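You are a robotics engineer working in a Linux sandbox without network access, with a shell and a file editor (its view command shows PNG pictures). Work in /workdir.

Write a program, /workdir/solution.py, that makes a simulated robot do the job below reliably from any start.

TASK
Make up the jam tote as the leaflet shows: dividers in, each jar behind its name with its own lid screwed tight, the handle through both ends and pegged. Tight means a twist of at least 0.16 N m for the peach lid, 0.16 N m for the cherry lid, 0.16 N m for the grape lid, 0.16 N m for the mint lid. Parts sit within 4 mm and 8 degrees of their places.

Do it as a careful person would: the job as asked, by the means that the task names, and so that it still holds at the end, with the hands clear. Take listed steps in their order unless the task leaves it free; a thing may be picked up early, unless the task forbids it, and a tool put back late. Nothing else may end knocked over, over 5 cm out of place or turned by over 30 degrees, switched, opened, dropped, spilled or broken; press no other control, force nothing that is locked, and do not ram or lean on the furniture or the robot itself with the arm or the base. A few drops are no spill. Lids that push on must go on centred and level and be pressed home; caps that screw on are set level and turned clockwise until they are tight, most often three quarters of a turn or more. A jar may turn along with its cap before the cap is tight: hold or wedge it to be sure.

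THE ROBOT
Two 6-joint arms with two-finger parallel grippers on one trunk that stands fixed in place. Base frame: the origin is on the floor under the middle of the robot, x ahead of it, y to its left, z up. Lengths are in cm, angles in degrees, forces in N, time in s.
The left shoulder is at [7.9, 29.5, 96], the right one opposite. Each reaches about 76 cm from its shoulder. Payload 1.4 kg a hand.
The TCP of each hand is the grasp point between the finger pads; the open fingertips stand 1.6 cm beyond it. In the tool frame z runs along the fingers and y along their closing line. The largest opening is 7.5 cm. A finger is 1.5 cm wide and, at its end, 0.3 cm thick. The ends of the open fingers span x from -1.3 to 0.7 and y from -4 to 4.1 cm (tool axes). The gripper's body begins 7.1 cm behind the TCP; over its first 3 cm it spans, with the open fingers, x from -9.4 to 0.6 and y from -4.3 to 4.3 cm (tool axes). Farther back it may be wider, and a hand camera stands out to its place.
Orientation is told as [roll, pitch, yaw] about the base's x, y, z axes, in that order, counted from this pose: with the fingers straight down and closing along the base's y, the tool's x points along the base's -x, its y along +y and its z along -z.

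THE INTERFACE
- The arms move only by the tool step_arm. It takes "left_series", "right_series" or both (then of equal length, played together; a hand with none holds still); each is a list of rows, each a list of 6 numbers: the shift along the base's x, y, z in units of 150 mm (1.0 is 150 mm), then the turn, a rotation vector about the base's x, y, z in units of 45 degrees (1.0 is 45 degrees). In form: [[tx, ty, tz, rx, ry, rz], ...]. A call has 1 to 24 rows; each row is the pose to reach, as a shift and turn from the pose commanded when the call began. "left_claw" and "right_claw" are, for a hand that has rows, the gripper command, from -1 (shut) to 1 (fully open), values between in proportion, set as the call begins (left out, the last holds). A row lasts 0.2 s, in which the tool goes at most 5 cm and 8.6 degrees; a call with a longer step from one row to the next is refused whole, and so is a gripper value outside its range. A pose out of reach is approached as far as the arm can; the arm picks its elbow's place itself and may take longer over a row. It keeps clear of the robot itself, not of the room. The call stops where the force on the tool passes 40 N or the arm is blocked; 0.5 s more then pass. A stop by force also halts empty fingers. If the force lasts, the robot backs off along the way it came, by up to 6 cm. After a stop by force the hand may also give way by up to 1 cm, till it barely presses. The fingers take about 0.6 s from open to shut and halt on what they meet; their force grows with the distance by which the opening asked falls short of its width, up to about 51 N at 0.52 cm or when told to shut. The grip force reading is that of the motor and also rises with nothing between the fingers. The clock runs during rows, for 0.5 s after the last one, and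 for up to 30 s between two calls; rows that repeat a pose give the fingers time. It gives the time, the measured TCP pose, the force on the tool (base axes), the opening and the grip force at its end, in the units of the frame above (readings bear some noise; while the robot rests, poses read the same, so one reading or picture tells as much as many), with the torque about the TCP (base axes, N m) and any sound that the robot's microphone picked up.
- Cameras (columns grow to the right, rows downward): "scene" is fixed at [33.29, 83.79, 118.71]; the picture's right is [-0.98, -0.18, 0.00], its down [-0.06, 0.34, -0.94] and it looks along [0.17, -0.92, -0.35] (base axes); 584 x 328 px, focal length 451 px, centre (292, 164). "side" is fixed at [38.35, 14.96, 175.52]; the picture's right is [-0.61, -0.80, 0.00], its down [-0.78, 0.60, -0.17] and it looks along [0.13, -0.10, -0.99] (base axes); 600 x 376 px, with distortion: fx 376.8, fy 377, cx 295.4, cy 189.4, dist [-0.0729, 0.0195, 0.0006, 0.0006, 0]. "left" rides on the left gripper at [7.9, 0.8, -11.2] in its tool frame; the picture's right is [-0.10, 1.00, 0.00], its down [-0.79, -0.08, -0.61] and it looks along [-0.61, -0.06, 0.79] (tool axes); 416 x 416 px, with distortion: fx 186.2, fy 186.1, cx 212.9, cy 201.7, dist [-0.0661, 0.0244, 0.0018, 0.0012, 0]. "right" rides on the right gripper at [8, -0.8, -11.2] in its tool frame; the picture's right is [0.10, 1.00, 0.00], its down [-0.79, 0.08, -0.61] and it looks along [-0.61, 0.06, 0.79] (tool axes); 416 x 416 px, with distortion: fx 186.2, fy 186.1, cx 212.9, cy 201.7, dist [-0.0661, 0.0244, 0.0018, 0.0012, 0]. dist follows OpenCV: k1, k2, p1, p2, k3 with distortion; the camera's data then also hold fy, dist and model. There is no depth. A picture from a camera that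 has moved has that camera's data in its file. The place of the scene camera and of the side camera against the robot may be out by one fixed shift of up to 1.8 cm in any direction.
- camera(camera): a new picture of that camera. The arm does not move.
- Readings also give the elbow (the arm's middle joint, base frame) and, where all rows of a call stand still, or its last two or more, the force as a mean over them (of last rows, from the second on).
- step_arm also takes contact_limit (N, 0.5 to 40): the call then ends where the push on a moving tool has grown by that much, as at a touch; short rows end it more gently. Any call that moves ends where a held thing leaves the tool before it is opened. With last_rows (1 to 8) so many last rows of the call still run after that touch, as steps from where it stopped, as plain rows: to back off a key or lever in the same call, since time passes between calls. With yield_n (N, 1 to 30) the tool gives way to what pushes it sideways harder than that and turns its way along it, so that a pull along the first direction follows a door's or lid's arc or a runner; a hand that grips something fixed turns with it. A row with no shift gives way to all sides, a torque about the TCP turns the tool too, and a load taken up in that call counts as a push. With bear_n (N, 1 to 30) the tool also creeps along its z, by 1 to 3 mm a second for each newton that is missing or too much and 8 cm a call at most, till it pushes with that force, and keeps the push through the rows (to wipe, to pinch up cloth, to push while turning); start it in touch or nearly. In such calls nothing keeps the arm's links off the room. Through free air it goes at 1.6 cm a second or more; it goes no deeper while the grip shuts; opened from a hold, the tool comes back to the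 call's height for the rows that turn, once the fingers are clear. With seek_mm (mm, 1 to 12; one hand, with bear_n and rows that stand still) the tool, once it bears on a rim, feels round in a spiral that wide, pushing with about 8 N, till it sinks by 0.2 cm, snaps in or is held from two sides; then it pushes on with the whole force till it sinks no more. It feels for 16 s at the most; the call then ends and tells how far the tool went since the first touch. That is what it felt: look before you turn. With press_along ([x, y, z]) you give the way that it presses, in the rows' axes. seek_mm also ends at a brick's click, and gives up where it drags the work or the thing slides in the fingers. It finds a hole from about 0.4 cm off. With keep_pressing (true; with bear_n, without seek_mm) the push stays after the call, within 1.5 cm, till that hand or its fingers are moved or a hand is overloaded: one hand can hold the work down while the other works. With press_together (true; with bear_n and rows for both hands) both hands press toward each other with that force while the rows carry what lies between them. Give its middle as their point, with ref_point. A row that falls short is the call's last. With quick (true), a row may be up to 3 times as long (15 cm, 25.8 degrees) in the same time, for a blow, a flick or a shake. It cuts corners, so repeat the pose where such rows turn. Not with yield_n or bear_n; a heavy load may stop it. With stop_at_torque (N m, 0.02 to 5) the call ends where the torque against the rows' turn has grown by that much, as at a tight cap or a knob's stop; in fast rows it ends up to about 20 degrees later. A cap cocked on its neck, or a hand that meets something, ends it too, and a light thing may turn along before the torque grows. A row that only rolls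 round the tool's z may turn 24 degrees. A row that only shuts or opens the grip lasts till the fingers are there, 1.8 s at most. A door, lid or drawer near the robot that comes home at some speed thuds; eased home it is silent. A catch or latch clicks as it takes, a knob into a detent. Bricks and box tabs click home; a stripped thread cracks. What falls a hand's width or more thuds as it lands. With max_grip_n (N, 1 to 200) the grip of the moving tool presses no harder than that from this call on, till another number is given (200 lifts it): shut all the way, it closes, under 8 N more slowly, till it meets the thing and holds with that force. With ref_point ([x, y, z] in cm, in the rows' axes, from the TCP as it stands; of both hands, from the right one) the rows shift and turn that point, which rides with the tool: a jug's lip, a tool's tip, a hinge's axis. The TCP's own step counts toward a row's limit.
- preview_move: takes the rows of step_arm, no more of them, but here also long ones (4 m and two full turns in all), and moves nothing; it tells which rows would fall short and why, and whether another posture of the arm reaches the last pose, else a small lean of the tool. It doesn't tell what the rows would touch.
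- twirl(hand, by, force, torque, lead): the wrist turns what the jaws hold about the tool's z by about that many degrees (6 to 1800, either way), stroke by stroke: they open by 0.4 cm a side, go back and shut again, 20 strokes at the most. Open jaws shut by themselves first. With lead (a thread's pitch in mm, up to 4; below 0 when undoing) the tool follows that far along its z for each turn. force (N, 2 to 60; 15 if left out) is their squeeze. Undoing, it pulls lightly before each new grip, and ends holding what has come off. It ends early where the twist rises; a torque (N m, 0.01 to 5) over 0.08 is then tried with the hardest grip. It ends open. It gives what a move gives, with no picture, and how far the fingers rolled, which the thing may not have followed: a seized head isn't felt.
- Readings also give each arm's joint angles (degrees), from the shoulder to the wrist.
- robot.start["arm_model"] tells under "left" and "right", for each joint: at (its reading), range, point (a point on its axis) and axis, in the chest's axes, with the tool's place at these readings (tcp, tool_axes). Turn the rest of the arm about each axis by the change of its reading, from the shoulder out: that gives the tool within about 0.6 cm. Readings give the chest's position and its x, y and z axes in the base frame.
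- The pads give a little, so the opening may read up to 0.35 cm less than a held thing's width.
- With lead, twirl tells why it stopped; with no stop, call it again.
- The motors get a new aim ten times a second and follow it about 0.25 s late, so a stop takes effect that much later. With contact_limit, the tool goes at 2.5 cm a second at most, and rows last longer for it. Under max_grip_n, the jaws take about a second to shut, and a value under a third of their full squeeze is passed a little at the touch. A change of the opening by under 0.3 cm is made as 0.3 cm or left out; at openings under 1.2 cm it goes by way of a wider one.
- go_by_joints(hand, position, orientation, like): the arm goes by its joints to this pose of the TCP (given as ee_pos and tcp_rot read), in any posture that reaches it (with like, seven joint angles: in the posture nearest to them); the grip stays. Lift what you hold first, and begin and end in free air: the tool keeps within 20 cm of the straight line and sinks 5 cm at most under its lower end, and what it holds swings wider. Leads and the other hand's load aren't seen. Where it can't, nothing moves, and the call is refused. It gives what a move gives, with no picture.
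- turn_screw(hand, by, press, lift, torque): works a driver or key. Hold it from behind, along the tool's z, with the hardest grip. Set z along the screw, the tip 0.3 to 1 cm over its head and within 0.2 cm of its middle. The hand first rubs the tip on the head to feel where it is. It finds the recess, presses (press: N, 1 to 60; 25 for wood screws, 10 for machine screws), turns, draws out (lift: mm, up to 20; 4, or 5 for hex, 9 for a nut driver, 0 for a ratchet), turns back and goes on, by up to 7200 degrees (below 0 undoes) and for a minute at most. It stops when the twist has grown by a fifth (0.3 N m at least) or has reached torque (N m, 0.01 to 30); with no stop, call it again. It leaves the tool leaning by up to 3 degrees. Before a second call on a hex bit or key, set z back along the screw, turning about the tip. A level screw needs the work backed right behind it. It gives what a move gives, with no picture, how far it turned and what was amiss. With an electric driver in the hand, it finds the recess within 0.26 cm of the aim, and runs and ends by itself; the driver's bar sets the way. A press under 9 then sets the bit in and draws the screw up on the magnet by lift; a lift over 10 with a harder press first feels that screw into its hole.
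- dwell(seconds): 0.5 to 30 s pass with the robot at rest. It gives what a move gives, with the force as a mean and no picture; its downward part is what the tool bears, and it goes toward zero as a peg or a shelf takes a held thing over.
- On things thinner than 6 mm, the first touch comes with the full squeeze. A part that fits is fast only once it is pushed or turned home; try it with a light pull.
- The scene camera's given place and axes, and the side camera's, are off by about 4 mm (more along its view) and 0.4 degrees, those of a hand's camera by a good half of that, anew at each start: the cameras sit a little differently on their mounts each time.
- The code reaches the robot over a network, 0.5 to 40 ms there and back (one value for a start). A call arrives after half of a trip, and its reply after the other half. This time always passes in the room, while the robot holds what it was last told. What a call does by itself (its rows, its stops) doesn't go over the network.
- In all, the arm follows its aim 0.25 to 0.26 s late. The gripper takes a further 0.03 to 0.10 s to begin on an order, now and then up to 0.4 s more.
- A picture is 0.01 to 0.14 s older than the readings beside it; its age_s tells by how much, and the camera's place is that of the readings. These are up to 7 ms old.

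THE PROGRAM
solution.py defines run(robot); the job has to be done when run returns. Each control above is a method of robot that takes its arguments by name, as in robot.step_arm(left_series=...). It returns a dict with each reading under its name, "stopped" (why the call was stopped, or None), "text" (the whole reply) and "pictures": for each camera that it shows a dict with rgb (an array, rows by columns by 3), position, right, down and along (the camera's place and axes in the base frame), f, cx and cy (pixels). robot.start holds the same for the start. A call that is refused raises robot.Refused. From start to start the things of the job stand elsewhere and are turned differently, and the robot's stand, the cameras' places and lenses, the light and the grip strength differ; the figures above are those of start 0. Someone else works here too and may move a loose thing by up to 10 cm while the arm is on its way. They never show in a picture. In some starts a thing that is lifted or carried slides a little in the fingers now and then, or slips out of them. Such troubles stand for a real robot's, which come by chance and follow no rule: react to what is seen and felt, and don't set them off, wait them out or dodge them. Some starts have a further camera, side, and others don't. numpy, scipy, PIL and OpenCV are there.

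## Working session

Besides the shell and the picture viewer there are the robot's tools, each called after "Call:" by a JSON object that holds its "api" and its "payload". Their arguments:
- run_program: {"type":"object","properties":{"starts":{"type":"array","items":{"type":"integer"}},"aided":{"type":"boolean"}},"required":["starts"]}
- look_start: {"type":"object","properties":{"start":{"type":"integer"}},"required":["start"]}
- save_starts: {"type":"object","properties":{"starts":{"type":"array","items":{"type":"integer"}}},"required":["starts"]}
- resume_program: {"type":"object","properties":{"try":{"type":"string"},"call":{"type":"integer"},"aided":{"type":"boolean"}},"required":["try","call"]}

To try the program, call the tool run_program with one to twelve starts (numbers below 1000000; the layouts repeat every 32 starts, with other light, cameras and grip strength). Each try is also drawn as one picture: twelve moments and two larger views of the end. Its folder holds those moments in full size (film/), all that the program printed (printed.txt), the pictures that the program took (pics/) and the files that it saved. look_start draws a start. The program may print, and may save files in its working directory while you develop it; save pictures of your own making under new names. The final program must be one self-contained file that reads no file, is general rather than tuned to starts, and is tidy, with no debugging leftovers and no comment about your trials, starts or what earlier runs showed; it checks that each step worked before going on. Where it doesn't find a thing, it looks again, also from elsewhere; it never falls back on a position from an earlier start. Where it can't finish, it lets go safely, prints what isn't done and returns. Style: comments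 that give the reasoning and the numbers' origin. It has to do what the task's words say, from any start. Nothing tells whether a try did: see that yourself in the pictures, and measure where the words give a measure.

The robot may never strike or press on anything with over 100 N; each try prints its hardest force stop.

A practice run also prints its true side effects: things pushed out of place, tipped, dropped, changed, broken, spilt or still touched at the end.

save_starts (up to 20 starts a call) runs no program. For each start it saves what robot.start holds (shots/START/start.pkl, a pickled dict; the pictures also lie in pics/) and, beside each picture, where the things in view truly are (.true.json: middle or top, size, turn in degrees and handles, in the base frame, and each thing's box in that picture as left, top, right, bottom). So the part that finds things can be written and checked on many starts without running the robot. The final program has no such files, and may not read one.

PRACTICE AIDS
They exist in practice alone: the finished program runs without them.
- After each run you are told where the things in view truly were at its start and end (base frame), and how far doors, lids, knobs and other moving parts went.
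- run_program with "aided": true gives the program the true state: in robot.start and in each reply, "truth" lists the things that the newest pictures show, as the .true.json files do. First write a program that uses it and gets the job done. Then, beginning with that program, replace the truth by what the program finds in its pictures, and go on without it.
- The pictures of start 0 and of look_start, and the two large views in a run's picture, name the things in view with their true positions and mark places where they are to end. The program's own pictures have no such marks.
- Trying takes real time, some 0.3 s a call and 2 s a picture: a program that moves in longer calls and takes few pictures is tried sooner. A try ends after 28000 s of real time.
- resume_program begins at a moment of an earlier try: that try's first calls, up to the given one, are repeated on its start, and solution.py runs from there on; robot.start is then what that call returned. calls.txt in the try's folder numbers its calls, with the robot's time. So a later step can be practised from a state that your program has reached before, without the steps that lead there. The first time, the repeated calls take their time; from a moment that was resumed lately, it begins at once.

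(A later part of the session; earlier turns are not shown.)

```bash
cd /workdir && cat src/60_arm.py src/70_world.py
```

```text
# ---------------------------------------------------------------- the arms
# Two things are learnt on the way: where the hand truly is for given readings (from pictures), and
# by how much each joint trails its command (from readings). The first guesses are typical values
# measured on this kind of arm.

STIFFNESS = np.array([80, 80, 80, 10, 10, 10]) * DEG  # N m per degree of lag
PLAY = np.array([0.21, 0.06, 0.04, 0.04, 0.1, 0.05])  # degrees by which a link trails its motor
ROW_UNITS = np.array([15] * 3 + [45 * DEG] * 3)
WRIST = np.array([0, 0, 0, 1, 1, 1], bool)


class Trouble(Exception):
    """A step did not work out."""


class Filter:
    """A Kalman filter, from (name, first guess, sigma) blocks."""

    def __init__(self, *blocks):
        self.sigma = np.concatenate([sigma for _, _, sigma in blocks]).astype(float)
        self.x = np.concatenate([np.broadcast_to(x, len(sigma)) for _, x, sigma in blocks]).astype(float)
        self.P = np.diag(self.sigma ** 2)
        ends = np.cumsum([len(sigma) for _, _, sigma in blocks])
        self.at = {name: slice(end - len(sigma), end) for (name, _, sigma), end in zip(blocks, ends)}

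    def __getitem__(self, name):
        return self.x[self.at[name]]

    def fade(self, name, keep):
        """Forgets part of a block that holds only nearby."""
        k = np.ones(len(self.x))
        k[self.at[name]] = keep
        self.x *= k
        self.P = k[:, None] * self.P * k + np.diag((1 - k * k) * self.sigma ** 2)

    def observe(self, H, value, noise):
        S = H @ self.P @ H.T + noise
        miss = value - H @ self.x
        S += np.diag(np.maximum((miss / 2.5) ** 2 - np.diag(S), 0))  # outliers count for less
        gain = np.linalg.solve(S, H @ self.P).T
        self.x += gain @ miss
        self.P -= gain @ H @ self.P


class Arm:
    """One arm in the world frame, which is the board's. q holds the links' angles as read."""

    def __init__(self, robot, side):
        self.robot, self.side, self.sign = robot, side, 1 if side == "left" else -1
        self.base = np.eye(4)  # the robot's base in the world, set once the board is found
        self.kin = Kinematics(robot.start, side)
        self.other = self.held = None
        self.shut = False
        self.pinch = 0.0, 200  # the opening and the force with which the held thing was taken
        self.errors = Filter(("offset", 0, [2.5] * 6), ("sag", (0, 0.02, 0.07, 0.31, 0.7, 0), (0.01, 0.03, 0.04, 0.1, 0.2, 0.01)),
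                             ("local", 0, (0.06, 0.05, 0.06, 0.12, 0.12, 0.12)),
                             ("base", 0, [1.0] * 3 + [0.7 * DEG] * 3), ("tool", 0, [0.08] * 3 + [0.15 * DEG] * 3))
        self.lags = Filter(("weight", 0, (0.01, 0.02, 0.03, 0.1, 0.1, 0.01)),
                           ("friction", (0.45, 0.6, 0.7, 0.95, 0.8, 0.88) + PLAY, (0.1, 0.25, 0.25, 0.2, 0.15, 0.1)),
                           ("payload", 0, [0.5]), ("load", (0, 0.1, 0.1, 0.15, 0, 0), (0.01, 0.02, 0.04, 0.08, 0.01, 0.01)),
                           ("rising", 0, (0.08, 0.15, 0.18, 0.18, 0.14, 0.14)), ("falling", 0, (0.08, 0.15, 0.18, 0.18, 0.14, 0.14)))
        self.command = self.tool_in(robot.start)
        self.q = self.kin.solve(self.command)[0]
        self.way = np.zeros(6)  # each joint's last direction
        self.adrift = True  # the commanded pose is not known exactly
        self.lens = Picture(robot.start["pictures"][side])
        self.mount = inv(self.command) @ self.lens.told  # the camera in the tool frame
        self.read(robot.start)

    def tool_in(self, reply):
        R = Rotation.from_euler("xyz", reply[self.side + "_tcp_rot"], degrees=True).as_matrix()
        return pose(reply[self.side + "_ee_pos"], R @ FINGERS_DOWN)

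    def read(self, reply):
        self.gap, self.angles = reply[self.side + "_finger_gap"], reply[self.side + "_joint angles"]
        self.force, self.torque = (np.array(reply[self.side + name]) for name in ("_ft_force", "_wrist_torque"))
        motors = self.kin.solve(self.tool_in(reply))[0]
        q = motors - PLAY * np.clip((self.kin.solve(self.command)[0] - motors) / 0.4, -1, 1)
        moved = np.abs(q - self.q)
        self.errors.fade("local", np.exp(-moved.sum() / 80))
        for name in ("rising", "falling"):
            self.lags.fade(name, np.exp(-moved / 25 - moved.sum() / 400))
        self.q = q

    # -- where the hand truly is

    def ends(self):
        """The robot's base in the world, and the true tool in the nominal one."""
        base, tool = self.errors["base"], self.errors["tool"]
        return (self.base @ shifted(about(self.kin.base, exp_rot(base[3:])), base[:3]),
                pose(tool[:3], exp_rot(tool[3:])))

    def bend(self, q):
        return self.errors["offset"] + self.errors["local"] + self.errors["sag"] * self.kin.gravity(q)

    def chain(self, q):
        """The true tool pose, joint places and joint axes for readings q."""
        base, tool = self.ends()
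        T, points, axes = self.kin.chain(q + self.bend(q))
        return base @ T @ tool, apply(base, points), axes @ base[:3, :3].T

    def pose(self, q):
        return self.chain(q)[0]

    @property
    def T(self):
        return self.pose(self.q)

    def solve(self, T):
        """The readings at which the tool is truly at T, and their leeway to the limits."""
        base, tool = self.ends()
        true, short = self.kin.solve(inv(base) @ T @ inv(tool))
        q = true - self.bend(true - self.bend(true))
        return q, np.where(short > 0, -90.0, self.kin.leeway(q))

    def jacobian(self, q):
        return both(self.ends()[0]) @ self.kin.jacobian(q + self.bend(q))

    def doubt(self):
        """The hand's pose as an unknown for a match."""
        J, T = self.jacobian(self.q), self.T
        base = both(self.base)
        base[:3, 3:] = np.cross(self.base[:3, :3].T, T[:3, 3] - apply(self.ends()[0], self.kin.base)).T
        H = np.hstack([J, J * self.kin.gravity(self.q), J, base, both(T)])
        spread = np.linalg.cholesky(H @ self.errors.P @ H.T + np.diag([0.015] * 3 + [0.03 * DEG] * 3) ** 2)
        free = Free(T[:3, 3], spread)
        free.gain = self.errors.P @ np.linalg.solve(spread, H).T
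        return free

    def learn(self, free):
        """Takes over what a match found out about the hand's pose."""
        found = free.motion() @ self.T
        left = np.linalg.solve(free.spread, np.linalg.solve(free.spread, free.cov).T)
        step = free.gain @ free.z
        self.errors.x += step
        self.errors.P += np.diag((0.05 * step) ** 2) - free.gain @ (np.eye(6) - left) @ free.gain.T
        # The rest is a bending under load or the error of linearising, and holds only here.
        self.errors["local"][:] += np.linalg.solve(self.jacobian(self.q), twist(self.T, found))

    # -- moving

    def lag_terms(self, q, way):
        weight = self.kin.gravity(q)
        per_newton = self.kin.jacobian(q)[2] * 0.01 / DEG / STIFFNESS * (self.held is not None)
        return np.column_stack([np.diag(weight), np.diag(way), per_newton, np.diag(way * np.abs(weight)),
                                np.diag(way > 0), np.diag(way < 0)])

    def lag(self, q, way):
        return self.lag_terms(q, way) @ self.lags.x

    def noise(self, q):
        """The covariance with which moving joints miss their aims. The controller's own error is in
        the tool's pose, so a straight elbow magnifies it in the joints."""
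        spread = np.linalg.solve(self.kin.jacobian(q), np.diag([0.05] * 3 + [0.09 * DEG] * 3))
        return spread @ spread.T + np.diag([0.04, 0.06, 0.06, 0.08, 0.08, 0.08]) ** 2

    def anchor(self):
        """Rows count from the commanded pose, which no reading tells after a stop. A move by joints
        to where the arm rests makes it known again."""
        command = self.kin.pose(self.q + self.lag(self.q, np.zeros(6)))
        angles = Rotation.from_matrix(command[:3, :3] @ FINGERS_DOWN).as_euler("xyz", degrees=True)
        try:
            self.reply = self.robot.go_by_joints(hand=self.side, position=command[:3, 3].tolist(),
                                                 orientation=angles.tolist(), like=list(self.angles))
        except self.robot.Refused:
            return
        self.command, self.way, self.adrift = command, np.zeros(6), bool(self.reply["stopped"])
        self.read(self.reply)

    def send(self, commands, **options):
        """Plays commanded joint angles, with rows put in wherever a step would be too long."""
        path, last = [], self.kin.solve(self.command)[0]
        for c in commands:
            step = twist(self.kin.pose(last), self.kin.pose(c))
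            n = int(max(norm(step[:3]) / 4.4, norm(step[3:]) / (7.5 * DEG), np.abs(c - last).max() / 9)) + 1
            path += list(self.kin.pose(np.linspace(last, c, n + 1)[1:]))
            last = c
        while path:
            part, path = path[:24], path[24:]
            rows = [(twist(self.command, T) / ROW_UNITS).tolist() for T in part]
            try:
                reply = self.robot.step_arm(**{self.side + "_series": rows}, **options)
            except self.robot.Refused as reason:
                raise Trouble(f"a move was refused: {reason}")
            self.command = part[-1]
            lost = reply["stopped"] or "out of reach" in reply["text"]
            if lost:  # the controller now aims at about where the hand is
                self.command, self.adrift = self.tool_in(reply), True
            self.read(reply)
            self.other.read(reply)
            if lost:
                break
        self.reply = reply
        return not lost

    def follow(self, path, push=None, joints=None, free=True, hold=1, **options):
        """Moves through joint angles, each command leading by the joint's lag. `push` is a wrench
        (N, N m) to exert, or one for each row; `joints` are those that may move, and `free` says
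        that the hand meets nothing, so that the lags can be learnt."""
        if self.adrift:
            self.anchor()
        start, resting = self.q, self.kin.solve(self.command)[0]
        pushes = np.broadcast_to(0 if push is None else push, (len(path), 6)) * [0.01, 0.01, 0.01, 1, 1, 1] / DEG
        path = np.vstack([start, path])
        moves = np.ptp(path, axis=0) > 0.08 if joints is None else joints
        way, turned, commands = self.way.copy(), start.copy(), []
        for before, q, wrench in zip(path, path[1:], pushes):
            now = np.where(moves & (np.abs(q - before) > 1e-3), np.sign(q - before), way)
            turned = np.where(now != way, before, turned)
            way = now
            lead = self.lag(q, way) + self.jacobian(q).T @ wrench * (1 / STIFFNESS + self.errors["sag"])
            for at in (q,) if commands else (before, q):  # the first row takes up the slack
                commands.append(np.where(moves | (push is not None), at + lead, resting))
        done = self.send(commands + commands[-1:] * hold, **options)
        self.way = way
        if self.held and (self.reply["stopped"] or self.gap < 0.6 * self.pinch[0]):
            raise Trouble(f"the move with the {self.held.name} went wrong: {self.reply['stopped'] or 'it slipped out'}")
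        went = (self.q - turned) * way
        k = moves & (went > 0.7)
        if free and push is None and k.any() and not self.adrift:
            self.lags.observe(self.lag_terms(self.q, way)[k], (commands[-1] - self.q)[k], self.noise(self.q)[np.ix_(k, k)])
        return done

    def line(self, goal, step=1.0, point=(0, 0, 0)):
        """Joint angles that take the tool to a pose, or as far toward it as the arm reaches, while
        a point of the tool goes straight."""
        shift = pose(point)
        start = self.T @ shift
        x = twist(start, goal @ shift)
        n = int(max(norm(x[:3]) / step, norm(x[3:]) / (3 * step * DEG)) + 1.5)
        q, leeway = self.solve(np.array([twisted(start, u * x) @ inv(shift) for u in eased(n)]))
        within = np.logical_and.accumulate(leeway > min(self.kin.leeway(self.q), 0) - 3)
        return q[within] if within[0] else self.q[None]

    def grip(self, gap, force=200, rows=4):
        """Opens to a gap, or shuts with a limited force when the gap is 0."""
        here, self.shut = self.kin.solve(self.command)[0], gap == 0
        self.send([here] * rows, max_grip_n=force, **{self.side + "_claw": 2 * gap / WIDEST - 1})

    def picture(self):
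        return Picture(self.robot.camera(camera=self.side)["pictures"][self.side])


def eased(n):
    """n shares of a way, from the first step to the end, that start and stop gently."""
    u = np.arange(1, n + 1) / n
    return 1 - (1 - u) ** 2.3 * (1 + 1.6 * u)


def both(T):
    """Turns a twist by a pose's rotation."""
    return np.kron(np.eye(2), T[:3, :3])


# ---------------------------------------------------------------- what lies where

BOARD_HEIGHT = 74.8  # of its top above the floor; the match with the pictures settles the rest
GRID = 0.3  # cm per cell of the maps in which things are searched for


class Thing:
    """A loose part. It rides on its parent: the tote, a jar, the bar, a hand, or nothing."""

    def __init__(self, name, shape, colour, yaws, solid=None):
        self.name, self.shape, self.colour, self.yaws, self.solid = name, shape, colour, yaws, solid or shape
        self.parent = self.local = self.rest = None  # rest: how it lay before it was taken
        self.support = 0.0, 0
        self.last = None  # where it was when it got lost
        self.astray = False  # it did not show where it should
        self.handled = False  # only then may it be in the tote
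        self.turned, self.tight = 0.0, False  # of a lid: the degrees made since it was set on

    @property
    def T(self):
        return self.parent.T @ self.local if self.parent else self.local

    def put(self, T, parent=None, cm=(0.3, 0.3, 0.02), degrees=(0.2, 0.2, 3)):
        """Sets its pose, and how unsure that is along and about its own axes."""
        self.parent, self.local = parent, inv(parent.T) @ T if parent else T
        self.play = np.r_[cm, np.multiply(degrees, DEG)]
        self.play[5] *= 1 if len(self.yaws) > 1 else 0.01  # a round thing's turn does not show
        self.cov, self.astray = np.diag(self.play ** 2), False

    def lose(self):
        self.last, self.parent, self.local = self.T, None, None

    def disturb(self, share=1.0):
        self.cov = self.cov + np.diag((share * self.play) ** 2)

    def rides_on(self, what):
        return self.parent is what or isinstance(self.parent, Thing) and self.parent.rides_on(what)

    def doubt(self, wide):
        return Free(self.T[:3, 3], both(self.T) @ np.linalg.cholesky(self.cov + np.diag((wide * self.play) ** 2)))


def colour_map(views, colour, z, xs, ys, scene=()):
    """A map of how much the plane at height z looks like a colour, averaged over the views.
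    Cells that no view shows, being out of frame or behind the scene, read as undecided."""
    points = np.stack(np.broadcast_arrays(xs[None], ys[:, None], z), -1).reshape(-1, 3)
    total, weight = np.full(len(points), 0.03), np.full(len(points), 0.15)
    for picture, camera, hands in views:
        local = apply(inv(camera), points)
        pixels = picture.project(local)
        seen = picture.inside(pixels)
        hidden = cast(list(scene) + hands, camera, unit(local[seen]))[0] < np.linalg.norm(local[seen], axis=1) - 0.2
        seen[seen] = ~hidden
        tint = chroma(picture.colours(pixels.reshape(len(ys), -1, 2))).reshape(-1, 2)
        total += seen * likeness(tint, CHROMA[MATERIAL[colour]])
        weight += seen
    return (total / weight).reshape(len(ys), -1).astype(np.float32)


def best_places(image, xs, ys, shape, attitude, yaws, count):
    """The (merit, pose) at which a shape's outline, seen from above, is best filled in a colour map."""
    step, found = xs[1] - xs[0], []
    n = int((shape.radius * 2 + 1.5) / step)
    for yaw in yaws:
        T = flat(0, 0, yaw) @ attitude
        corners = apply(T, np.vstack(shape.corners))[:, :2]
        outline = cv2.convexHull(np.rint(8 * (corners / step + n)).astype(np.int32))
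        inner = cv2.fillConvexPoly(np.zeros((2 * n + 1,) * 2, np.float32), outline, 1, shift=3)
        ring = cv2.dilate(inner, np.ones((9, 9))) - cv2.dilate(inner, np.ones((3, 3)))
        merit = cv2.filter2D(image, -1, inner / inner.sum() - 0.9 * ring / ring.sum(), borderType=cv2.BORDER_REPLICATE)
        peaks = np.argwhere(merit == cv2.dilate(merit, np.ones((7, 7))))
        for i, j in peaks[np.argsort(-merit[tuple(peaks.T)])[:count]]:
            found.append((float(merit[i, j]), shifted(T, (xs[j], ys[i], 0))))
    best = []
    for merit, T in sorted(found, key=lambda f: -f[0]):
        if all(norm(apply(T, shape.middle) - apply(U, shape.middle)) > 1.5 for _, U in best):
            best.append((merit, T))
    return best[:count]


def find_board(pictures):
    """The board's pose in the base frame, to a centimetre or two, from its blue."""
    views = [(p, p.told, []) for p in pictures]
    xs, ys = np.arange(25, 100, 0.8), np.arange(-60, 60, 0.8)
    image = colour_map(views, "board", BOARD_HEIGHT, xs, ys)
    return best_places(image, xs, ys, BOARD, pose((0, 0, BOARD_HEIGHT)), np.arange(-30, 31, 2), 1)[0][1]


def hand_shapes(gap):
    return [(FINGERS[k], pose((0, k * gap / 2, 0))) for k in (-1, 1)] + [(PALM, np.eye(4))]


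class World:
    def __init__(self, robot):
        self.robot = robot
        self.arms = self.left, self.right = Arm(robot, "left"), Arm(robot, "right")
        self.left.other, self.right.other = self.right, self.left
        self.tote = Thing("tote", TOTE, "wood", np.arange(-60, 61, 6))
        self.bar = Thing("handle", BAR, "walnut", np.arange(-90, 90, 3))
        self.dividers = [Thing("divider", DIVIDER, "walnut", np.arange(-90, 90, 15)) for _ in SLOT_Y]
        self.pegs = [Thing("peg", PEG, "peg", [0]) for _ in range(2)]
        self.jars = {f: Thing(f + " jar", JARS[f], f + " jam", [0], GLASS) for f in FLAVOURS}
        self.lids = {f: Thing(f + " lid", LIDS[f], f, [0]) for f in FLAVOURS}
        self.things = [self.tote, self.bar, *self.jars.values(), *self.lids.values(), *self.dividers, *self.pegs]
        self.views = []  # recent pictures, with their cameras' true poses and the hands in them

    @property
    def known(self):
        return [t for t in self.things if t.local is not None]

    def shapes(self, skip=()):
        return [(BOARD, np.eye(4))] + [(t.shape, t.T) for t in self.known if t not in skip]

    def hands(self):
        return [(shape, arm.T @ T) for arm in self.arms for shape, T in hand_shapes(arm.gap)]

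    def compare(self, arms, pictures, focus, wide):
        """Matches pictures with the model, the loose things in `focus` being `wide` times less sure."""
        doubts = {arm: arm.doubt() for arm in self.arms}
        doubts.update({t: t.doubt(wide * (t in focus and not isinstance(t.parent, Thing))) for t in self.known})
        chain = lambda owner: (chain(getattr(owner, "parent", None)) + [doubts[owner]]) if owner else []
        capped = [lid.parent for lid in self.lids.values()]  # a lid shows far better than its jar
        things = [Placed(t.shape, t.T, chain(t), t, t not in capped) for t in self.known]
        hands = [Placed(shape, a.T @ T, chain(a), measure=False) for a in self.arms for shape, T in hand_shapes(a.gap)]
        match = Match([(Placed(picture, arm.T @ arm.mount, chain(arm)), [Placed(BOARD, np.eye(4)), *things, *hands])
                       for arm, picture in zip(arms, pictures)])
        for arm in arms:
            match.search([doubts[arm]], 2.5 if wide > 3 else 1.0)
        for thing in focus:
            match.search([doubts[thing]])
        return match.refine(), doubts, sorted(things, key=lambda placed: len(placed.chain))

    def look(self, *arms, focus=()):
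        """Takes a picture with each arm's camera and brings hands and things into line with it.
        Things in `focus` are searched for, more widely if they do not show. False if nothing fits."""
        pictures = [arm.picture() for arm in arms]
        for thing in self.known:
            thing.disturb(0.15)
        best, best_merit = None, -np.inf
        for wide in (0, 2, 5):
            trial = self.compare(arms, pictures, focus, wide)
            fits = [trial[0].support(view=k) for k in range(len(arms))]
            shares = [share for share, count in fits + [trial[0].support(t) for t in focus] if count >= 12]
            if all(share > 0.4 and count > 40 for share, count in fits):
                if sum(shares) > best_merit + 0.1:  # a wider search has to fit clearly better
                    best, best_merit = trial, sum(shares)
                if min(shares) > 0.47:
                    break
        if best is None:
            return False
        self.match, doubts, things = best
        for arm in self.arms:
            arm.learn(doubts[arm])
        for placed in things:
            thing, T = placed.name, placed.T
            thing.local = inv(thing.parent.T) @ T if thing.parent else T
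            thing.cov = both(T).T @ doubts[thing].cov @ both(T)
            thing.support = self.match.support(thing)
            if thing.support[1] >= 25:
                thing.astray = thing.support[0] < 0.2
        self.views = self.views[-5:] + [(picture, arm.T @ arm.mount, self.hands()) for arm, picture in zip(arms, pictures)]
        return True

    def align_camera(self, arm, pictures):
        """Corrects a camera's place on its hand from where the open fingers show."""
        free = Free(arm.mount[:3, 3], np.diag([0.2] * 3 + [0.2 * DEG] * 3))
        hand = [Placed(shape, T, measure=shape is not PALM) for shape, T in hand_shapes(arm.gap)]
        match = Match([(Placed(picture, arm.mount, [free]), hand) for picture in pictures])
        match.search()
        if match.refine().support()[0] > 0.3:
            arm.mount = free.motion() @ arm.mount

    # -- finding things

    def attitudes(self, thing):
        """The ways in which a thing may rest on the board."""
        if thing in self.pegs:  # a lying peg rests on its head
            return [np.eye(4), pose((-2, 0, HEAD_R), turn(EY, 90))]
        return [pose((0, 0, BAR_HALF[2]))] if thing is self.bar else [np.eye(4)]

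    def seats(self, thing):
        """The places that are made for a thing, on the board and in the tote, as (host, position)."""
        tote, flavour = self.tote, thing.name.split()[0]
        if thing in self.pegs:
            seats = [(None, (-10.5, y, 0.2)) for y in (-3.8, -8.2)] + [(self.bar, (0, y, PEG_Z)) for y in pm(PEG_Y)]
        elif thing in self.dividers:
            seats = [(None, (-10.5, y, 0)) for y in (7.5, 2.5)] + [(tote, (0, y, FLOOR_Z)) for y in SLOT_Y]
        elif thing is self.bar:
            seats = [(None, (11.5, -4, 1.8)), (tote, (0, 0, HOLE_Z - 0.1))]
        elif thing in self.jars.values():
            seats = [(tote, (0, CELL_Y[flavour], FLOOR_Z))]
        else:
            seats = [] if thing is tote else [(self.jars[flavour], (0, 0, z)) for z in (LID_REST, LID_SEAT)]
        return [(host, p) for host, p in seats if host is None or thing.handled and host.local is not None]

    def fit(self, thing, T, views, cm, degrees):
        """Matches a thing near a pose. Gives the share of its edges found, their number, and the pose."""
        upright = T[2, 2] > 0.7
        lean = 5 if thing in self.pegs and upright else 0.3
        yaw = 0.01 if upright and len(thing.yaws) == 1 else degrees
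        free = Free(apply(T, thing.shape.middle), np.diag([cm, cm, 0.03, lean * DEG, lean * DEG, yaw * DEG]))
        placed = Placed(thing.shape, T, [free], thing)
        rest = self.shapes([t for t in self.things if t is thing or t.rides_on(thing)])
        match = Match([(Placed(picture, camera), [placed] + [Placed(*s, measure=False) for s in rest + hands])
                       for picture, camera, hands in views])
        match.search()
        return (*match.refine().support(), placed.T)

    def find(self, thing, views):
        """Searches the views for a thing and takes the best place if its edges are there."""
        xs, ys = np.arange(-24, 22, GRID), np.arange(-36, 36, GRID)
        others = [t for t in self.things if t is thing or t.rides_on(thing)]
        guesses = [(host.T @ pose(p) if host else pose(p), 0.3, 3, host) for host, p in self.seats(thing)]
        for attitude in self.attitudes(thing):
            z = min(apply(attitude, thing.shape.middle + EZ * (thing in self.pegs))[2], 2.6)
            image = colour_map(views, thing.colour, z, xs, ys, self.shapes(others))
            yaws = thing.yaws if attitude[2, 2] > 0.7 else np.arange(0, 360, 30)
            guesses += [(T, 0.6, (yaws[-1] - yaws[0]) / len(yaws), None)
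                        for merit, T in best_places(image, xs, ys, thing.shape, attitude, yaws, 4) if merit > 0.12]
        best, best_merit = None, 0.43  # true places score 0.55 to 0.85, false ones up to 0.35
        inside = np.array([c.mean(0) for c in thing.solid.corners])
        for T, cm, degrees, host in guesses:
            if (np.abs(T[:2, 3]) > BOARD.high[0, :2]).any():
                T = shifted(T, BOARD.low[0, 2] * EZ)  # on the table beside the board
            share, count, T = self.fit(thing, T, views, cm, degrees)
            points = apply(T, inside)
            taken = any((t.solid.distance(apply(inv(t.T), points), np.ones(len(points))) < 0.1).any()
                        for t in self.known if t not in others and t is not host)
            merit = share * count / (count + 8)
            if merit > best_merit and not taken:
                best, best_merit = (T, host), merit
            if best_merit > 0.65:
                break
        if best is not None:
            thing.put(*best)
        return best is not None
```

```bash
cd /workdir && cat src/75_paths.py src/80_looking.py
```

```text
# ---------------------------------------------------------------- keeping clear

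RNG = np.random.default_rng(1)
ROOM = 1.3  # clearance on the way, where the hand strays by up to a centimetre
NO_BALLS = np.zeros((0, 4))


def load_balls(thing, grip):
    """A thing's edges as points in the frame of the tool that holds it with `grip` (thing in tool)."""
    points = thing.solid.points[::7]
    return np.c_[apply(grip, points), np.zeros(len(points))]


def arm_balls(arm, q, balls):
    """Hand balls (tool frame) and balls along the links in the world, for a stack of joint angles."""
    T, joints, axes = arm.chain(np.atleast_2d(q))
    hand = balls[:, :3] @ T[:, :3, :3].transpose(0, 2, 1) + T[:, None, :3, 3]
    shoulder, elbow, pitch, wrist = joints[:, 1:5].transpose(1, 0, 2)
    # The forearm starts 6 cm above the elbow, and the yaw motor stands out 10 cm from the wrist.
    crook = elbow + 6 * unit(np.cross(pitch - elbow, axes[:, 2]))
    links = [np.linspace(a, b, n, axis=1) for a, b, n in (((shoulder + elbow) / 2, elbow, 4), (crook, pitch, 7),
                                                         (wrist, wrist - 6.5 * axes[:, 4], 3))]
    return np.concatenate([hand, *links], 1), np.r_[balls[:, 3], np.full(14, 3.7)]


def own_balls(arm, gap=None, coarse=False):
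    balls = hand_balls(arm.gap if gap is None else gap)
    if coarse:
        balls = np.vstack([balls[:-len(BODY_BALLS):3], BODY_BALLS])
    return np.vstack([balls, load_balls(arm.held, arm.held.local)]) if arm.held else balls


def clearances(world, arm, q, balls, skip=(), others=None, reach=2.5):
    """The distance (up to `reach`) from each ball of an arm to everything else, for a stack of joint
    angles. `others` are joint angles of the other arm to keep clear of instead of its present ones."""
    points, radii = arm_balls(arm, q, balls)
    count, points = len(points), points.reshape(-1, 3)
    radii = np.tile(radii, count)
    x, y, z = points.T
    # Off the board nothing is modelled, so stay high: the leaflet leans behind it, a heap of cloth
    # may lie on its left, and the robot's stand is in front.
    far = np.minimum.reduce([np.maximum(z + 0.8, -21 - x), 0.89 * (18.5 - x) + 0.45 * z,
                             np.maximum.reduce([33 - np.abs(y), z - np.where(y > 0, 10.5, 2), -12 - x]), x + 56])
    solids = [(BOARD, np.eye(4))] + [(t.solid, t.T) for t in world.known if t not in skip and not t.rides_on(arm)]
    low = np.flatnonzero(z - radii < max(apply(T, s.middle)[2] + s.radius for s, T in solids[1:] or solids) + reach)
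    for shape, T in solids:
        far[low] = np.minimum(far[low], shape.distance(apply(inv(T), points[low]), radii[low] + reach))
    if others is None or len(others):
        centres, sizes = arm_balls(arm.other, arm.other.q if others is None else others, own_balls(arm.other, coarse=True))
        sizes, centres = np.tile(sizes, len(centres)) + 1.5, centres.reshape(-1, 3)
        near = np.flatnonzero(box_distance(points, centres.min(0), centres.max(0)) < radii + sizes.max() + reach)
        far[near] = np.minimum(far[near], (cdist(points[near], centres) - sizes).min(1))
    return np.minimum((far - radii).reshape(count, -1), reach)


def clearance(*args, **options):
    return clearances(*args, **options).min(1)


def span(arm, a, b):
    """About how far the farthest part of the hand goes between two postures."""
    A, B = arm.pose(a), arm.pose(b)
    return max(norm(B[:3, 3] - A[:3, 3]), 0.3 * np.abs(b - a).max(), 15 * norm(twist(A, B)[3:]))


def standoff(world, arm, T, balls, skip=()):
    """A pose in the open from which the tool can go straight to T."""
    back = -T[:3, 2] * (1, 1, 0)
    shifts = np.array([(side[0], side[1], up) for up in (2, 3.5, 6, 9) for side in
                       [(0, 0), *(k * unit(back)[:2] for k in (1.5, 3)), (1.5, 0), (-1.5, 0), (0, 1.5), (0, -1.5)]])
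    shares = np.linspace(0, 1, 8) ** 1.5
    q, leeway = arm.solve(poses(T[:3, 3] + shifts[:, None] * shares[:, None], T[:3, :3]))
    each = clearances(world, arm, q.reshape(-1, 6), balls, skip, reach=ROOM + 0.3).reshape(*leeway.shape, -1)
    clear = each.min(2)
    # No part of the hand should pass a thing closer than it ends up to anything.
    squeeze = np.maximum(np.minimum(each[:, :1], 0.7) - each, 0).max((1, 2))
    merit = (clear[:, -1] - 2 * squeeze + 3 * np.minimum(clear - clear[:, :1], 0).min(1) + np.minimum(clear, 0.8).mean(1)
             - np.abs(shifts) @ (0.1, 0.1, 0.02) - 9 * (leeway.min(1) < 1))
    return shifted(T, shifts[merit.argmax()])


def route(world, arm, goal):
    """Postures to pass on the way to a goal: none, one or two, each leg straight in the joints."""
    balls, start = own_balls(arm, coarse=True), arm.q
    ends = clearance(world, arm, np.array([start, goal]), balls)
    checked = {}

    def free(a, b):
        if (a, b) not in checked:
            q = np.linspace(nodes[a], nodes[b], int(span(arm, nodes[a], nodes[b]) / 1.2) + 3)
            # Next to a tight start or goal the full room cannot be asked for.
            need = np.minimum.reduce([np.full(len(q), ROOM)] + [
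                room - 0.15 + 0.1 * np.abs(q - end).max(1) for room, end in zip(ends, (start, goal))])
            checked[a, b] = (clearance(world, arm, q, balls, reach=ROOM + 0.1) > need - 1e-6).all()
        return checked[a, b]

    nodes = [start, goal]
    if free(0, 1):
        return [goal]
    for width in (1.0, 2.0, 3.0):
        shares = RNG.choice([0, 0, 0.25, 0.5, 0.75, 1, 1], 70)[:, None]
        T = arm.pose(start + shares * (goal - start) + RNG.normal(size=(70, 6)) * 4 * (width - 1))
        T[:, :3, 3] += RNG.normal(size=(70, 3)) * (1.5 * width) + np.outer(RNG.uniform(2, 8 + 6 * width, 70), (-0.3, 0, 1))
        q, leeway = arm.solve(T)
        q = q[leeway > 3]
        nodes += list(q[clearance(world, arm, q, balls) > ROOM + 0.3]) if len(q) else []
        places = np.hstack([arm.pose(np.array(nodes))[:, :3, 3], 0.2 * np.array(nodes)])
        d = cdist(places, places)
        cost = d[0][:, None] + d + d[1][None] + 3 * (d > 0)
        budget = len(checked) + 160
        for a, b in zip(*np.unravel_index(np.argsort(cost, None), cost.shape)):
            if min(a, b) > 1 and free(0, a) and free(b, 1) and (a == b or free(a, b)):
                return [nodes[i] for i in dict.fromkeys((a, b, 1))]
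            if len(checked) > budget:
                break
    raise Trouble(f"no free way for the {arm.side} arm")


def swing(arm, postures, pace=2.6):
    """Moves straight in the joints from posture to posture."""
    path, last = [], arm.q
    for q in postures:
        path += list(last + np.outer(eased(int(span(arm, last, q) / pace) + 2), q - last))
        last = q
    if not arm.follow(path, hold=2):
        raise Trouble(f"the {arm.side} arm was stopped: {arm.reply['stopped']}")


def withdraw(world, arm):
    """Takes the hand out into the open, if it is close to something. A held thing is first lifted
    straight out of whatever it sits in."""
    if arm.held:
        ups = np.arange(0, 4.5, 0.3)
        q = arm.solve(poses(arm.T[:3, 3] + np.outer(ups, EZ), arm.T[:3, :3]))[0]
        room = clearance(world, arm, q, load_balls(arm.held, arm.held.local), others=[], reach=0.35)
        if room.argmax():
            arm.follow(arm.line(shifted(arm.T, (ups[room.argmax()] + 0.3) * EZ), 0.6), free=False)
    balls = own_balls(arm)
    if clearance(world, arm, arm.q, balls, others=[])[0] < ROOM:
        arm.follow(arm.line(standoff(world, arm, arm.T, balls)), free=False)


def travel(world, arm, T):
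    """Takes the tool to a pose in the open."""
    goal, leeway = arm.solve(T)
    if leeway < 0:
        raise Trouble(f"out of the {arm.side} arm's reach")
    withdraw(world, arm)
    swing(arm, route(world, arm, goal))


# ---------------------------------------------------------------- where to look from


def park(world, arm):
    T = arm.base @ pose((31, arm.sign * 32, 101), aimed(-arm.sign * 10, 15))
    if norm(twist(arm.T, T)[:3]) > 3:
        travel(world, arm, T)


def viewpoint(world, arm, points, postures=None, distance=18, scene=None):
    """A tool pose from which the arm's camera sees most of some points from close by. With the
    `postures` of the other arm, it keeps clear of them and looks across that arm's line of sight."""
    n, target = 8000, points.mean(0)
    R = aimed(RNG.uniform(-140, 140, n), RNG.uniform(-15, 50, n), RNG.uniform(-25, 25, n))
    # The fingers fill the picture's lower half, so the target goes into the upper one.
    rays = unit(np.c_[RNG.uniform(-0.55, 0.55, n), RNG.uniform(-0.7, -0.25, n), np.ones(n)])
    ranges = distance * RNG.uniform(0.85, 1.9, n)
    T = poses(target - np.einsum("nij,nj->ni", R, apply(arm.mount, rays * ranges[:, None])), R)
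    T, ranges = np.concatenate([arm.T[None], T]), np.r_[0, ranges]
    eyes = (T @ arm.mount)[:, :3, 3]
    ranges[0] = norm(eyes[0] - target)
    q, leeway = arm.solve(T)
    merit = (-ranges / distance - 0.002 * np.abs(q - arm.q).max(1) + 0.01 * np.minimum(leeway, 15)
             - 0.01 * np.maximum(np.abs(q[:, 4]) - 60, 0))
    merit[0] += 0.2  # staying saves a move
    scene = list(scene or world.shapes())
    if postures is not None:
        tool = arm.other.pose(postures[0])
        across = np.cross(unit(target - eyes), unit(target - (tool @ arm.other.mount)[:3, 3]))
        merit += 1.5 * np.minimum(np.linalg.norm(across, axis=1), 0.85)
    else:
        tool = arm.other.T
    scene += [(shape, tool @ T) for shape, T in hand_shapes(arm.other.gap)]
    order = np.flatnonzero(leeway > 5)
    # A first sieve with a few balls leaves out what is plainly too near the other arm.
    centres, sizes = arm_balls(arm.other, arm.other.q if postures is None else postures, BODY_BALLS)
    for ball in BODY_BALLS[[0, 3, 12, 15, -1]]:
        gaps = cdist(T[order] @ np.r_[ball[:3], 1] @ np.eye(4, 3), centres.reshape(-1, 3)) - np.tile(sizes, len(centres))
        order = order[gaps.min(1) > ball[3] + 3]
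    order = order[np.argsort(-merit[order])]
    best, best_merit, tried = None, -np.inf, 0
    for part in np.array_split(order, len(order) // 40 + 1):
        for i in part[clearance(world, arm, q[part], own_balls(arm, coarse=True), others=postures) > ROOM + 0.5]:
            camera = T[i] @ arm.mount
            local = apply(inv(camera), points)
            own = [(shape, T[i] @ U) for shape, U in hand_shapes(arm.gap)]
            seen = (arm.lens.inside(arm.lens.project(local), 15)
                    & (cast(scene + own, camera, unit(local))[0] > np.linalg.norm(local, axis=1) - 0.3))
            value = merit[i] + 1.5 * np.log(seen.mean() + 0.02)
            if value > best_merit:
                best, best_merit = T[i], value
            tried += 1
        if tried > 50:
            break
    if best is None:
        raise Trouble(f"no place for the {arm.side} camera")
    return best


def outline(shape, T, around=None, radius=np.inf):
    """Some dozens of points on a shape's edges, in the world, near a point if one is given."""
    points = apply(T, shape.points)
    if around is not None:
        points = points[np.linalg.norm(points - around, axis=1) < radius]
    return points[::len(points) // 40 + 1]


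def inspect(world, arm, points, focus=(), distance=18):
    """Takes an arm's camera to some points and looks at them."""
    T = viewpoint(world, arm, points, distance=distance)
    if norm(twist(arm.T, T)) > 0.1:
        travel(world, arm, T)
    return world.look(arm, focus=focus)


def search_for(world, things, views=()):
    """Finds things in the given views, or else in new ones: where they were, then all over the board."""
    missing = [t for t in things if not (views and world.find(t, views))]
    was = [(t.last if t.local is None else t.T)[:2, 3] for t in missing if t.local is not None or t.last is not None]
    fresh = []
    for x, y in was + [(-8, -6), (-6, 14), (-6, -18), (8, -12), (8, 14), (0, 0), (-14, 24), (-14, -24)]:
        if not missing:
            break
        arm = min(world.arms, key=lambda a: (a.held is not None, -a.sign * y))
        if abs(arm.other.T[1, 3] - y) < 25 and not arm.other.held:
            park(world, arm.other)
        patch = np.array([(x + dx, y + dy, 1.5) for dx in (-6, 0, 6) for dy in (-7, 0, 7)])
        if inspect(world, arm, patch, distance=22):
            fresh.append(world.views[-1])
            missing = [t for t in missing if not world.find(t, fresh[-3:])]
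    if missing:
        raise Trouble("cannot find the " + ", the ".join(t.name for t in missing))


def survey(world):
    """Looks over the table from high up with both hands, and finds the board and all the parts."""
    robot, pictures = world.robot, {arm: [] for arm in world.arms}
    for arm in world.arms:
        swing(arm, [arm.solve(pose((40, arm.sign * 14, 101), aimed(-arm.sign * 8, 12)))[0]])
        pictures[arm].append(arm.picture())
    fixed = [Picture(data) for name, data in robot.start["pictures"].items() if name not in ("left", "right")]
    base = inv(find_board(fixed + [taken[0] for taken in pictures.values()]))
    for arm in world.arms:
        arm.base = base
        world.align_camera(arm, pictures[arm] + [arm.lens])
    for x, y, z, course, tilt in ((None,) * 5, (-11, 19, 21, 25, 22), (-15, 10, 27, 0, 5)):
        for arm in world.arms:
            if x is not None:
                swing(arm, [arm.solve(pose((x, arm.sign * y, z), aimed(-arm.sign * course, tilt)))[0]])
            world.look(arm)
        if len(world.views) >= 4:
            break
    if not world.views:
        raise Trouble("cannot find the board")
    search_for(world, world.things, list(world.views))
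```

```bash
cd /workdir && cat src/85_handling.py
```

```text
# ---------------------------------------------------------------- gripping and setting in

GRIP_POINT = np.array([0.05, 0, 0.9])  # on the pads, near enough to the tips for low things
ROUND, TILTS = np.arange(-180, 180, 5.0), np.arange(15, 65, 5)
SHOULDER = np.arange(6) == 1
# For a small correction joints back off and come again. The three pitch joints do so together, as
# for a pull along the arm, which makes the errors of their aims cancel.
BACK_OFF = np.array([0.6, -1.1, 2.2, -1.1, 1.3, 1.5])
JOINT_SETS = np.array(list(itertools.product((False, True), repeat=4)))[:, [0, 1, 1, 1, 2, 3]]


def grips_at(point, yaws, tilts):
    """Tool poses in a thing's frame that pinch it at a point: one row per tilt, one column per yaw."""
    R = aimed(np.asarray(yaws, float)[None], np.asarray(tilts, float)[:, None])
    return poses(np.asarray(point) - R @ GRIP_POINT, R)


def rate(world, arm, T, gap, skip, rise=3.0, strict=True):
    """The merit of tool poses: room for the fingers and the hand, there and `rise` higher, and for
    the joints. Poses that will not do get -inf."""
    stack = T.reshape(-1, 4, 4)
    q, leeway = arm.solve(stack)
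    above, leeway_above = arm.solve(pose((0, 0, rise)) @ stack)
    leeway = np.minimum(leeway, leeway_above)
    merit = (0.5 * np.log(np.clip(leeway, 1, 25) / 25) + 0.4 - 0.001 * np.abs(q[:, 4:]).sum(1)
             - 0.01 * np.maximum(np.abs(q[:, 4]) - 60, 0) + np.log(np.clip(q[:, 2], 20, 65) / 65))
    merit[leeway < (5 if strict else 1)] = -np.inf
    fingers = hand_balls(gap)[:-len(BODY_BALLS)]
    for balls, least, enough, weight in ((BODY_BALLS, 0.3, 2.2, 0.8), (fingers, 0.03, 0.8, 0.7)):
        k = np.flatnonzero(merit > -np.inf)
        if len(k):
            room = np.minimum(*(clearance(world, arm, p[k], balls, skip, [], enough) for p in (q, above)))
            gain = weight * np.log(np.maximum(room + 0.15, 0.01) / (enough + 0.15)) + 1
            merit[k] += np.where(room > (least if strict else -0.15), gain, -np.inf)
    return merit.reshape(T.shape[:-2])


def reachable(grips, T, opening):
    """Tool poses for grips on a thing at T, raised by up to 5 mm where the fingertips would meet the board."""
    tools, tips = T @ grips, hand_balls(opening)
    lowest = tools[..., 2, 3] + (tools[..., 2, :3] @ tips[tips[:, 2] > 0.5, :3].T).min(-1)
    tools[..., 2, 3] += np.clip(0.2 - lowest, 0, 0.5)
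    return tools


def choose_grip(world, thing, T, grips, opening, there):
    """The merit, arm and grip that do best both for a thing at T and where it is to go.
    `there` holds each arm's merit for the latter, one for each row of grips."""
    best = -np.inf, None, None
    for arm, later in there.items():
        rows = np.flatnonzero(later > -np.inf)
        if len(rows):
            tools = reachable(grips[rows], T, opening)
            here = rate(world, arm, tools, opening, [thing])
            merit = here + later[rows, None] + np.minimum(here, later[rows, None])
            if merit.max() > best[0]:
                best = merit.max(), arm, inv(T) @ tools.reshape(-1, 4, 4)[merit.argmax()]
    return best


def settle(world, arm, goal, point, cm, degrees, tries=4, skip=()):
    """Brings a point of the tool to where the goal pose has it, within tolerances along and about
    the world's axes. Joints stick, so those that help back off and come again."""
    weights, shift = 1 / np.r_[cm, np.multiply(degrees, DEG)], pose(point)
    balls = own_balls(arm)
    for attempt in range(tries + 1):
        T = arm.T
        miss = weights * twist(T @ shift, goal @ shift)
        if norm(miss) < 1 + 0.15 * attempt or attempt == tries:
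            return norm(miss) < 1.8
        J = arm.jacobian(arm.q)
        J = weights[:, None] * np.vstack([J[:3] + np.cross(J[3:].T, T[:3, :3] @ point).T, J[3:]])
        # The pitch joints stay put only if they last moved together.
        sets = JOINT_SETS[1:] if abs(arm.way[1:4] @ np.sign(BACK_OFF[1:4])) == 3 else JOINT_SETS[JOINT_SETS[:, 1]]
        parts = J * sets[:, None]
        steps = (np.linalg.pinv(parts) @ miss) * sets
        left = ((miss - steps @ J.T) ** 2).sum(1) + 0.6 * (parts @ arm.noise(arm.q) * parts).sum((1, 2))
        joints, step = sets[left.argmin()], steps[left.argmin()]
        aim = arm.q + step
        # Each comes from the side that has room, by choice from the side that it came from before.
        ways = np.unique((2.0 * JOINT_SETS - 1) * joints, axis=0)
        backs = np.vstack([k * (ways * BACK_OFF - 0.3 * SHOULDER * joints) for k in (1, 0.5)])
        room = clearance(world, arm, np.vstack([aim, aim + backs]), balls, skip, reach=1.0)
        merit = (5 * np.minimum(room[1:] - min(room[0], 0.4), 0) + 0.3 * (np.arange(len(backs)) < len(ways))
                 - 0.02 * (np.sign(backs) * (arm.way + 2 * np.sign(step) * (np.abs(step) > 1))).sum(1))
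        back = backs[merit.argmax()] * (merit.max() > -0.3)
        arm.follow([aim + back], joints=joints, hold=2)
        arm.follow(aim + np.outer((0.45, 0.12, 0), arm.q - aim), joints=joints, hold=2)


def approach(world, arm, T, gap=None):
    """Goes to the open place before a tool pose, with the other arm out of the way."""
    if gap is not None and not np.isclose(arm.gap, gap, atol=0.3):
        withdraw(world, arm)
        arm.grip(gap)
    before = standoff(world, arm, T, own_balls(arm))
    if clearance(world, arm, arm.solve(np.array([before, T]))[0], own_balls(arm), world.things).min() < \
            clearance(world, arm, arm.solve(np.array([before, T]))[0], own_balls(arm), world.things, []).min():
        park(world, arm.other)
    try:
        travel(world, arm, before)
    except Trouble:
        park(world, arm.other)
        travel(world, arm, before)


def seen(thing, least=0.4):
    return thing.support[0] > least and thing.support[1] >= 12


def confirm(world, arm, thing):
    """Looks whether a loose thing is still where it was. If it does not show, it is searched for, and
    the answer is False, since the hands may have gone elsewhere. A thing that has moved is a trouble."""
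    before = thing.T
    thing.disturb(1.0)
    showed = world.look(arm, focus=[thing]) and seen(thing)
    if not showed:
        search_for(world, [thing])
    moved = twist(before, thing.T)
    if norm(moved[:3]) > 1.0 or norm(moved[3:]) > 10 * DEG:
        raise Trouble(f"the {thing.name} was moved")
    return showed


def descend(arm, T):
    """Goes straight to a pose close to things. False if the hand was pushed off its way."""
    arm.follow(arm.line(T, 0.8), hold=2)
    return norm(twist(arm.T, T)[:3]) < 0.8


def pick(world, arm, thing, grip, opening, width, force):
    """Takes a thing with a grip given in its frame, and lifts it clear."""
    approach(world, arm, thing.T @ grip, opening)
    if not confirm(world, arm, thing):
        approach(world, arm, thing.T @ grip, opening)
        world.look(arm, focus=[thing])
    if not descend(arm, shifted(thing.T @ grip, (0, 0, 0.15))):
        raise Trouble(f"the fingers met something by the {thing.name}")
    world.look(arm, focus=[thing])
    tolerance = 0.15 if thing.shape is PEG or thing.shape is BAR else 0.22
    if not (seen(thing, 0.3) and settle(world, arm, thing.T @ grip, GRIP_POINT, [tolerance] * 3, [3] * 3, 6)):
        raise Trouble(f"the fingers do not get round the {thing.name}")
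    arm.grip(0, force, rows=7)
    if abs(arm.gap - (width - 0.12)) > 0.3:
        arm.grip(opening)
        raise Trouble(f"the fingers missed the {thing.name}")
    take_over(arm, thing, inv(grip), force)
    withdraw(world, arm)


def take(world, thing, grips, width, force, goal_merit):
    """Gets a thing into a hand, unless it is in one already, and gives that arm. goal_merit(arm) rates
    each row of grips for where the thing is to go. If no grip suits both places, it is moved first."""
    if thing.parent in world.arms:
        return thing.parent
    opening = min(width + 1.8, WIDEST) if thing.shape is not BAR else BAR_OPENING
    there = {arm: goal_merit(arm) for arm in world.arms}
    _, arm, grip = choose_grip(world, thing, thing.T, grips, opening, there)
    if arm is None:
        _, arm, grip = choose_grip(world, thing, thing.T, grips, opening, {a: np.zeros(len(grips)) for a in world.arms})
        if arm is None:
            raise Trouble(f"the {thing.name} is out of reach")
        pick(world, arm, thing, grip, opening, width, force)
        put_down(world, arm, lambda T: choose_grip(world, thing, T, grips, opening, there)[0])
        raise Trouble(f"the {thing.name} had to be moved first")
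    pick(world, arm, thing, grip, opening, width, force)
    return arm


def take_over(arm, thing, planned, force):
    """The pads centre the thing between them; along them it stays where it was."""
    local = inv(arm.T) @ thing.T
    point = apply(inv(planned), GRIP_POINT)
    local[1, 3] -= apply(local, point)[1]
    arm.held, arm.pinch, thing.rest, thing.handled = thing, (arm.gap, force), thing.T, True
    arm.lags.fade("payload", 0)
    thing.put(arm.T @ local, arm, [0.15] * 3, [2.5] * 3)


def let_go(arm, gap, parent):
    thing, T = arm.held, arm.held.T
    arm.grip(gap)
    arm.held = None
    thing.put(T, parent, [0.15] * 3, [2] * 3)


def put_down(world, arm, wish=lambda T: 0):
    """Sets the held thing on a free spot of the board, the way up it was. wish(T) rates the spots."""
    thing, gap = arm.held, min(arm.gap + 1.2, WIDEST)
    attitude = max(world.attitudes(thing), key=lambda A: A[2, :3] @ thing.rest[2, :3])
    up = align(thing.rest[:3, :3] @ attitude[2, :3], EZ) @ thing.rest[:3, :3]
    n = 1500
    spots = poses(np.c_[RNG.uniform(-14, 10, n), RNG.uniform(-23, 23, n), np.full(n, attitude[2, 3])],
                  turns(2, RNG.uniform(0, 360, n)) @ up)
    tools = spots @ inv(thing.local)
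    merit = rate(world, arm, tools, gap, [])
    best, best_merit, tried = None, -np.inf, 0
    for i in np.argsort(-merit)[:np.isfinite(merit).sum()]:
        points = apply(spots[i], thing.solid.points[::7]) * (1, 1, 0) + 0.7 * EZ
        if (tried < 40 and (np.abs(points[:, :2]) < (15.5, 25)).all()
                and all(shape.distance(apply(inv(T), points), np.full(len(points), 2)).min() > room for shape, T, room in
                        [(BOARD, np.eye(4), 0.65)] + [(t.solid, t.T, 1.5) for t in world.known if t is not thing])):
            tried, value = tried + 1, merit[i] + wish(spots[i])
            if value > best_merit:
                best, best_merit = spots[i], value
    if best is None:
        raise Trouble(f"no free spot for the {thing.name}")
    approach(world, arm, best @ inv(thing.local))
    world.look(arm, focus=[thing])
    descend(arm, shifted(best, 0.4 * EZ) @ inv(thing.local))
    press_home(arm, best)
    let_go(arm, gap, None)
    thing.put(thing.T, None, [0.3] * 3, [3] * 3)
    withdraw(world, arm)


def watch(world, arm, places, points):
    """Puts the other arm's camera where it sees the points while this arm's tool is at the first
    of some poses, and where it is clear of all of them."""
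    scene = world.shapes([arm.held]) + ([(arm.held.shape, places[0] @ arm.held.local)] if arm.held else [])
    view = viewpoint(world, arm.other, points, arm.solve(np.array(places))[0], scene=scene)
    if norm(twist(arm.other.T, view)) > 0.1:
        travel(world, arm.other, view)


def check_hold(world, arm, host, both=True):
    """Looks at the held thing and at where it goes, with both cameras or the arm's own."""
    thing, tote, before = arm.held, world.tote, world.tote.T
    thing.disturb(0.7)
    if not world.look(*[arm, arm.other][:1 + both], focus=[*dict.fromkeys([tote, host]), thing]):
        raise Trouble("the pictures do not fit")
    if tote.support[0] < 0.4 and tote.support[1] > 40 or norm(twist(before, tote.T)[:3]) > 1.5:
        raise Trouble("the tote was moved")
    if both and not seen(thing, 0.3):
        raise Trouble(f"the {thing.name} does not show in the hand")


def dip_shift(arm, point, drop):
    """How a point of the tool moves when the shoulder alone lowers it by `drop`, and by what angle."""
    J = arm.jacobian(arm.q)[:, 1]
    way = J[:3] + np.cross(J[3:], arm.T[:3, :3] @ point)
    return way * drop / -way[2], drop / -way[2]


def feel(arm, T, radius):
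    """Lifts the held thing off a rim and skims it over the seat, in a spiral about tool pose T, so
    that it drops in where it fits. The two turns lie closer together than a seat's play of 2 mm."""
    u = np.r_[0, 0, np.sqrt(np.arange(17) / 16)]
    shifts = radius * np.r_[u, 0.5, 0][:, None] * turns(2, 720 * np.r_[u, 1, 1])[..., 0]
    shifts[:3, 2] = 0.6, 0.6, 0.3
    push = np.outer(np.r_[0, 0, np.linspace(0, 1.2, len(shifts) - 2)], (0, 0, -1, 0, 0, 0))
    arm.follow(arm.solve(poses(T[:3, 3] + shifts, T[:3, :3]))[0], push=push, free=False)


def set_in(world, arm, goal, host, depth, cm, degrees, hover=0.4):
    """Lowers the held thing into a seat `depth` deep, at pose `goal` in the frame of `host`.
    The last millimetres before the rim are made by the shoulder alone, since joints that start
    again stray sideways."""
    thing = arm.held
    tool = lambda up: shifted(host.T @ goal, (0, 0, up)) @ inv(thing.local)
    entered = lambda: apply(inv(host.T @ goal), thing.T[:3, 3])[2] < depth - 0.33
    for attempt in range(4):
        descend(arm, tool(depth + hover + 0.2))
        for _ in range(2):
            check_hold(world, arm, host)
            point, before = thing.local[:3, 3], arm.q
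            aim = shifted(tool(depth), -dip_shift(arm, point, hover)[0] * (1, 1, 0) + hover * EZ)
            settle(world, arm, aim, point, cm, degrees, 3 + attempt)
            if np.abs(arm.q - before).max() < 3:
                break
        drop = min(twist(tool(depth), arm.T)[2] + 0.65, 1.6)
        arm.follow([arm.q + SHOULDER * dip_shift(arm, point, drop)[1]], joints=SHOULDER, free=False, hold=2)
        dev('dipped', twist(host.T @ goal, thing.T) * _TW, depth)
        for radius in (0.2, 0.3):
            if not entered():
                feel(arm, tool(depth - 0.35), radius)
                dev('felt', twist(host.T @ goal, thing.T) * _TW, depth)
        host.disturb(0.4)
        if entered():
            return
    raise Trouble(f"the {thing.name} does not go in")


def press_home(arm, T, force=3.0):
    """Lowers the held thing the rest of the way to pose T. True if it gets there."""
    thing = arm.held
    for extra in (0, 0.2, 0.5):
        aim = shifted(T, -extra * EZ) @ inv(thing.local)
        arm.follow(arm.line(aim, 0.6), push=np.r_[0, 0, -force * (extra > 0), 0, 0, 0], free=False, hold=2)
        if twist(T, thing.T)[2] < 0.12:
            break
    return twist(T, thing.T)[2] < 0.3


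def best_turn(world, arm, goal, yaws, gap, rise):
    """The turn about its own z in which the held thing is best set down at a goal."""
    options = poses(np.zeros(3), turns(2, np.asarray(yaws, float)))
    merit = rate(world, arm, goal @ options @ inv(arm.held.local), gap, [], rise, False)
    if merit.max() == -np.inf:
        name = arm.held.name
        put_down(world, arm)
        raise Trouble(f"the {name} has to be taken another way")
    return options[merit.argmax()]


def place(world, thing, grips, width, force, host, goal, yaws, depth, cm, degrees, home=None):
    """Takes a thing, sets it into its seat in a host at any of some turns, lets go and looks at it.
    `home` is a point in the tote's frame to steer to once it has entered. Gives the arm."""
    release, rise = width + 0.8, min(depth + 0.6, 3)
    arm = take(world, thing, grips, width, force,
               lambda arm: rate(world, arm, host.T @ goal @ grips, release, [thing], rise).max(1))
    goal = goal @ best_turn(world, arm, host.T @ goal, yaws, release, rise)
    over = shifted(host.T @ goal, (0, 0, depth + 0.6))
    tool = over @ inv(thing.local)
    approach(world, arm, tool)
    check_hold(world, arm, host, both=False)
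    watch(world, arm, [tool, arm.T, shifted(tool, -depth * EZ)],
          np.vstack([outline(thing.shape, over), outline(host.shape, host.T, over[:3, 3], 4.5)]))
    for attempt in range(2):
        set_in(world, arm, goal, host, depth, cm, degrees)
        end = host.T @ goal
        if home is not None:
            end[:2, 3] = apply(world.tote.T, home)[:2]
        if press_home(arm, end):
            break
    else:
        raise Trouble(f"the {thing.name} does not go home")
    let_go(arm, release, host)
    for moved in {host, world.tote}:
        moved.disturb(0.7)
    return arm
```

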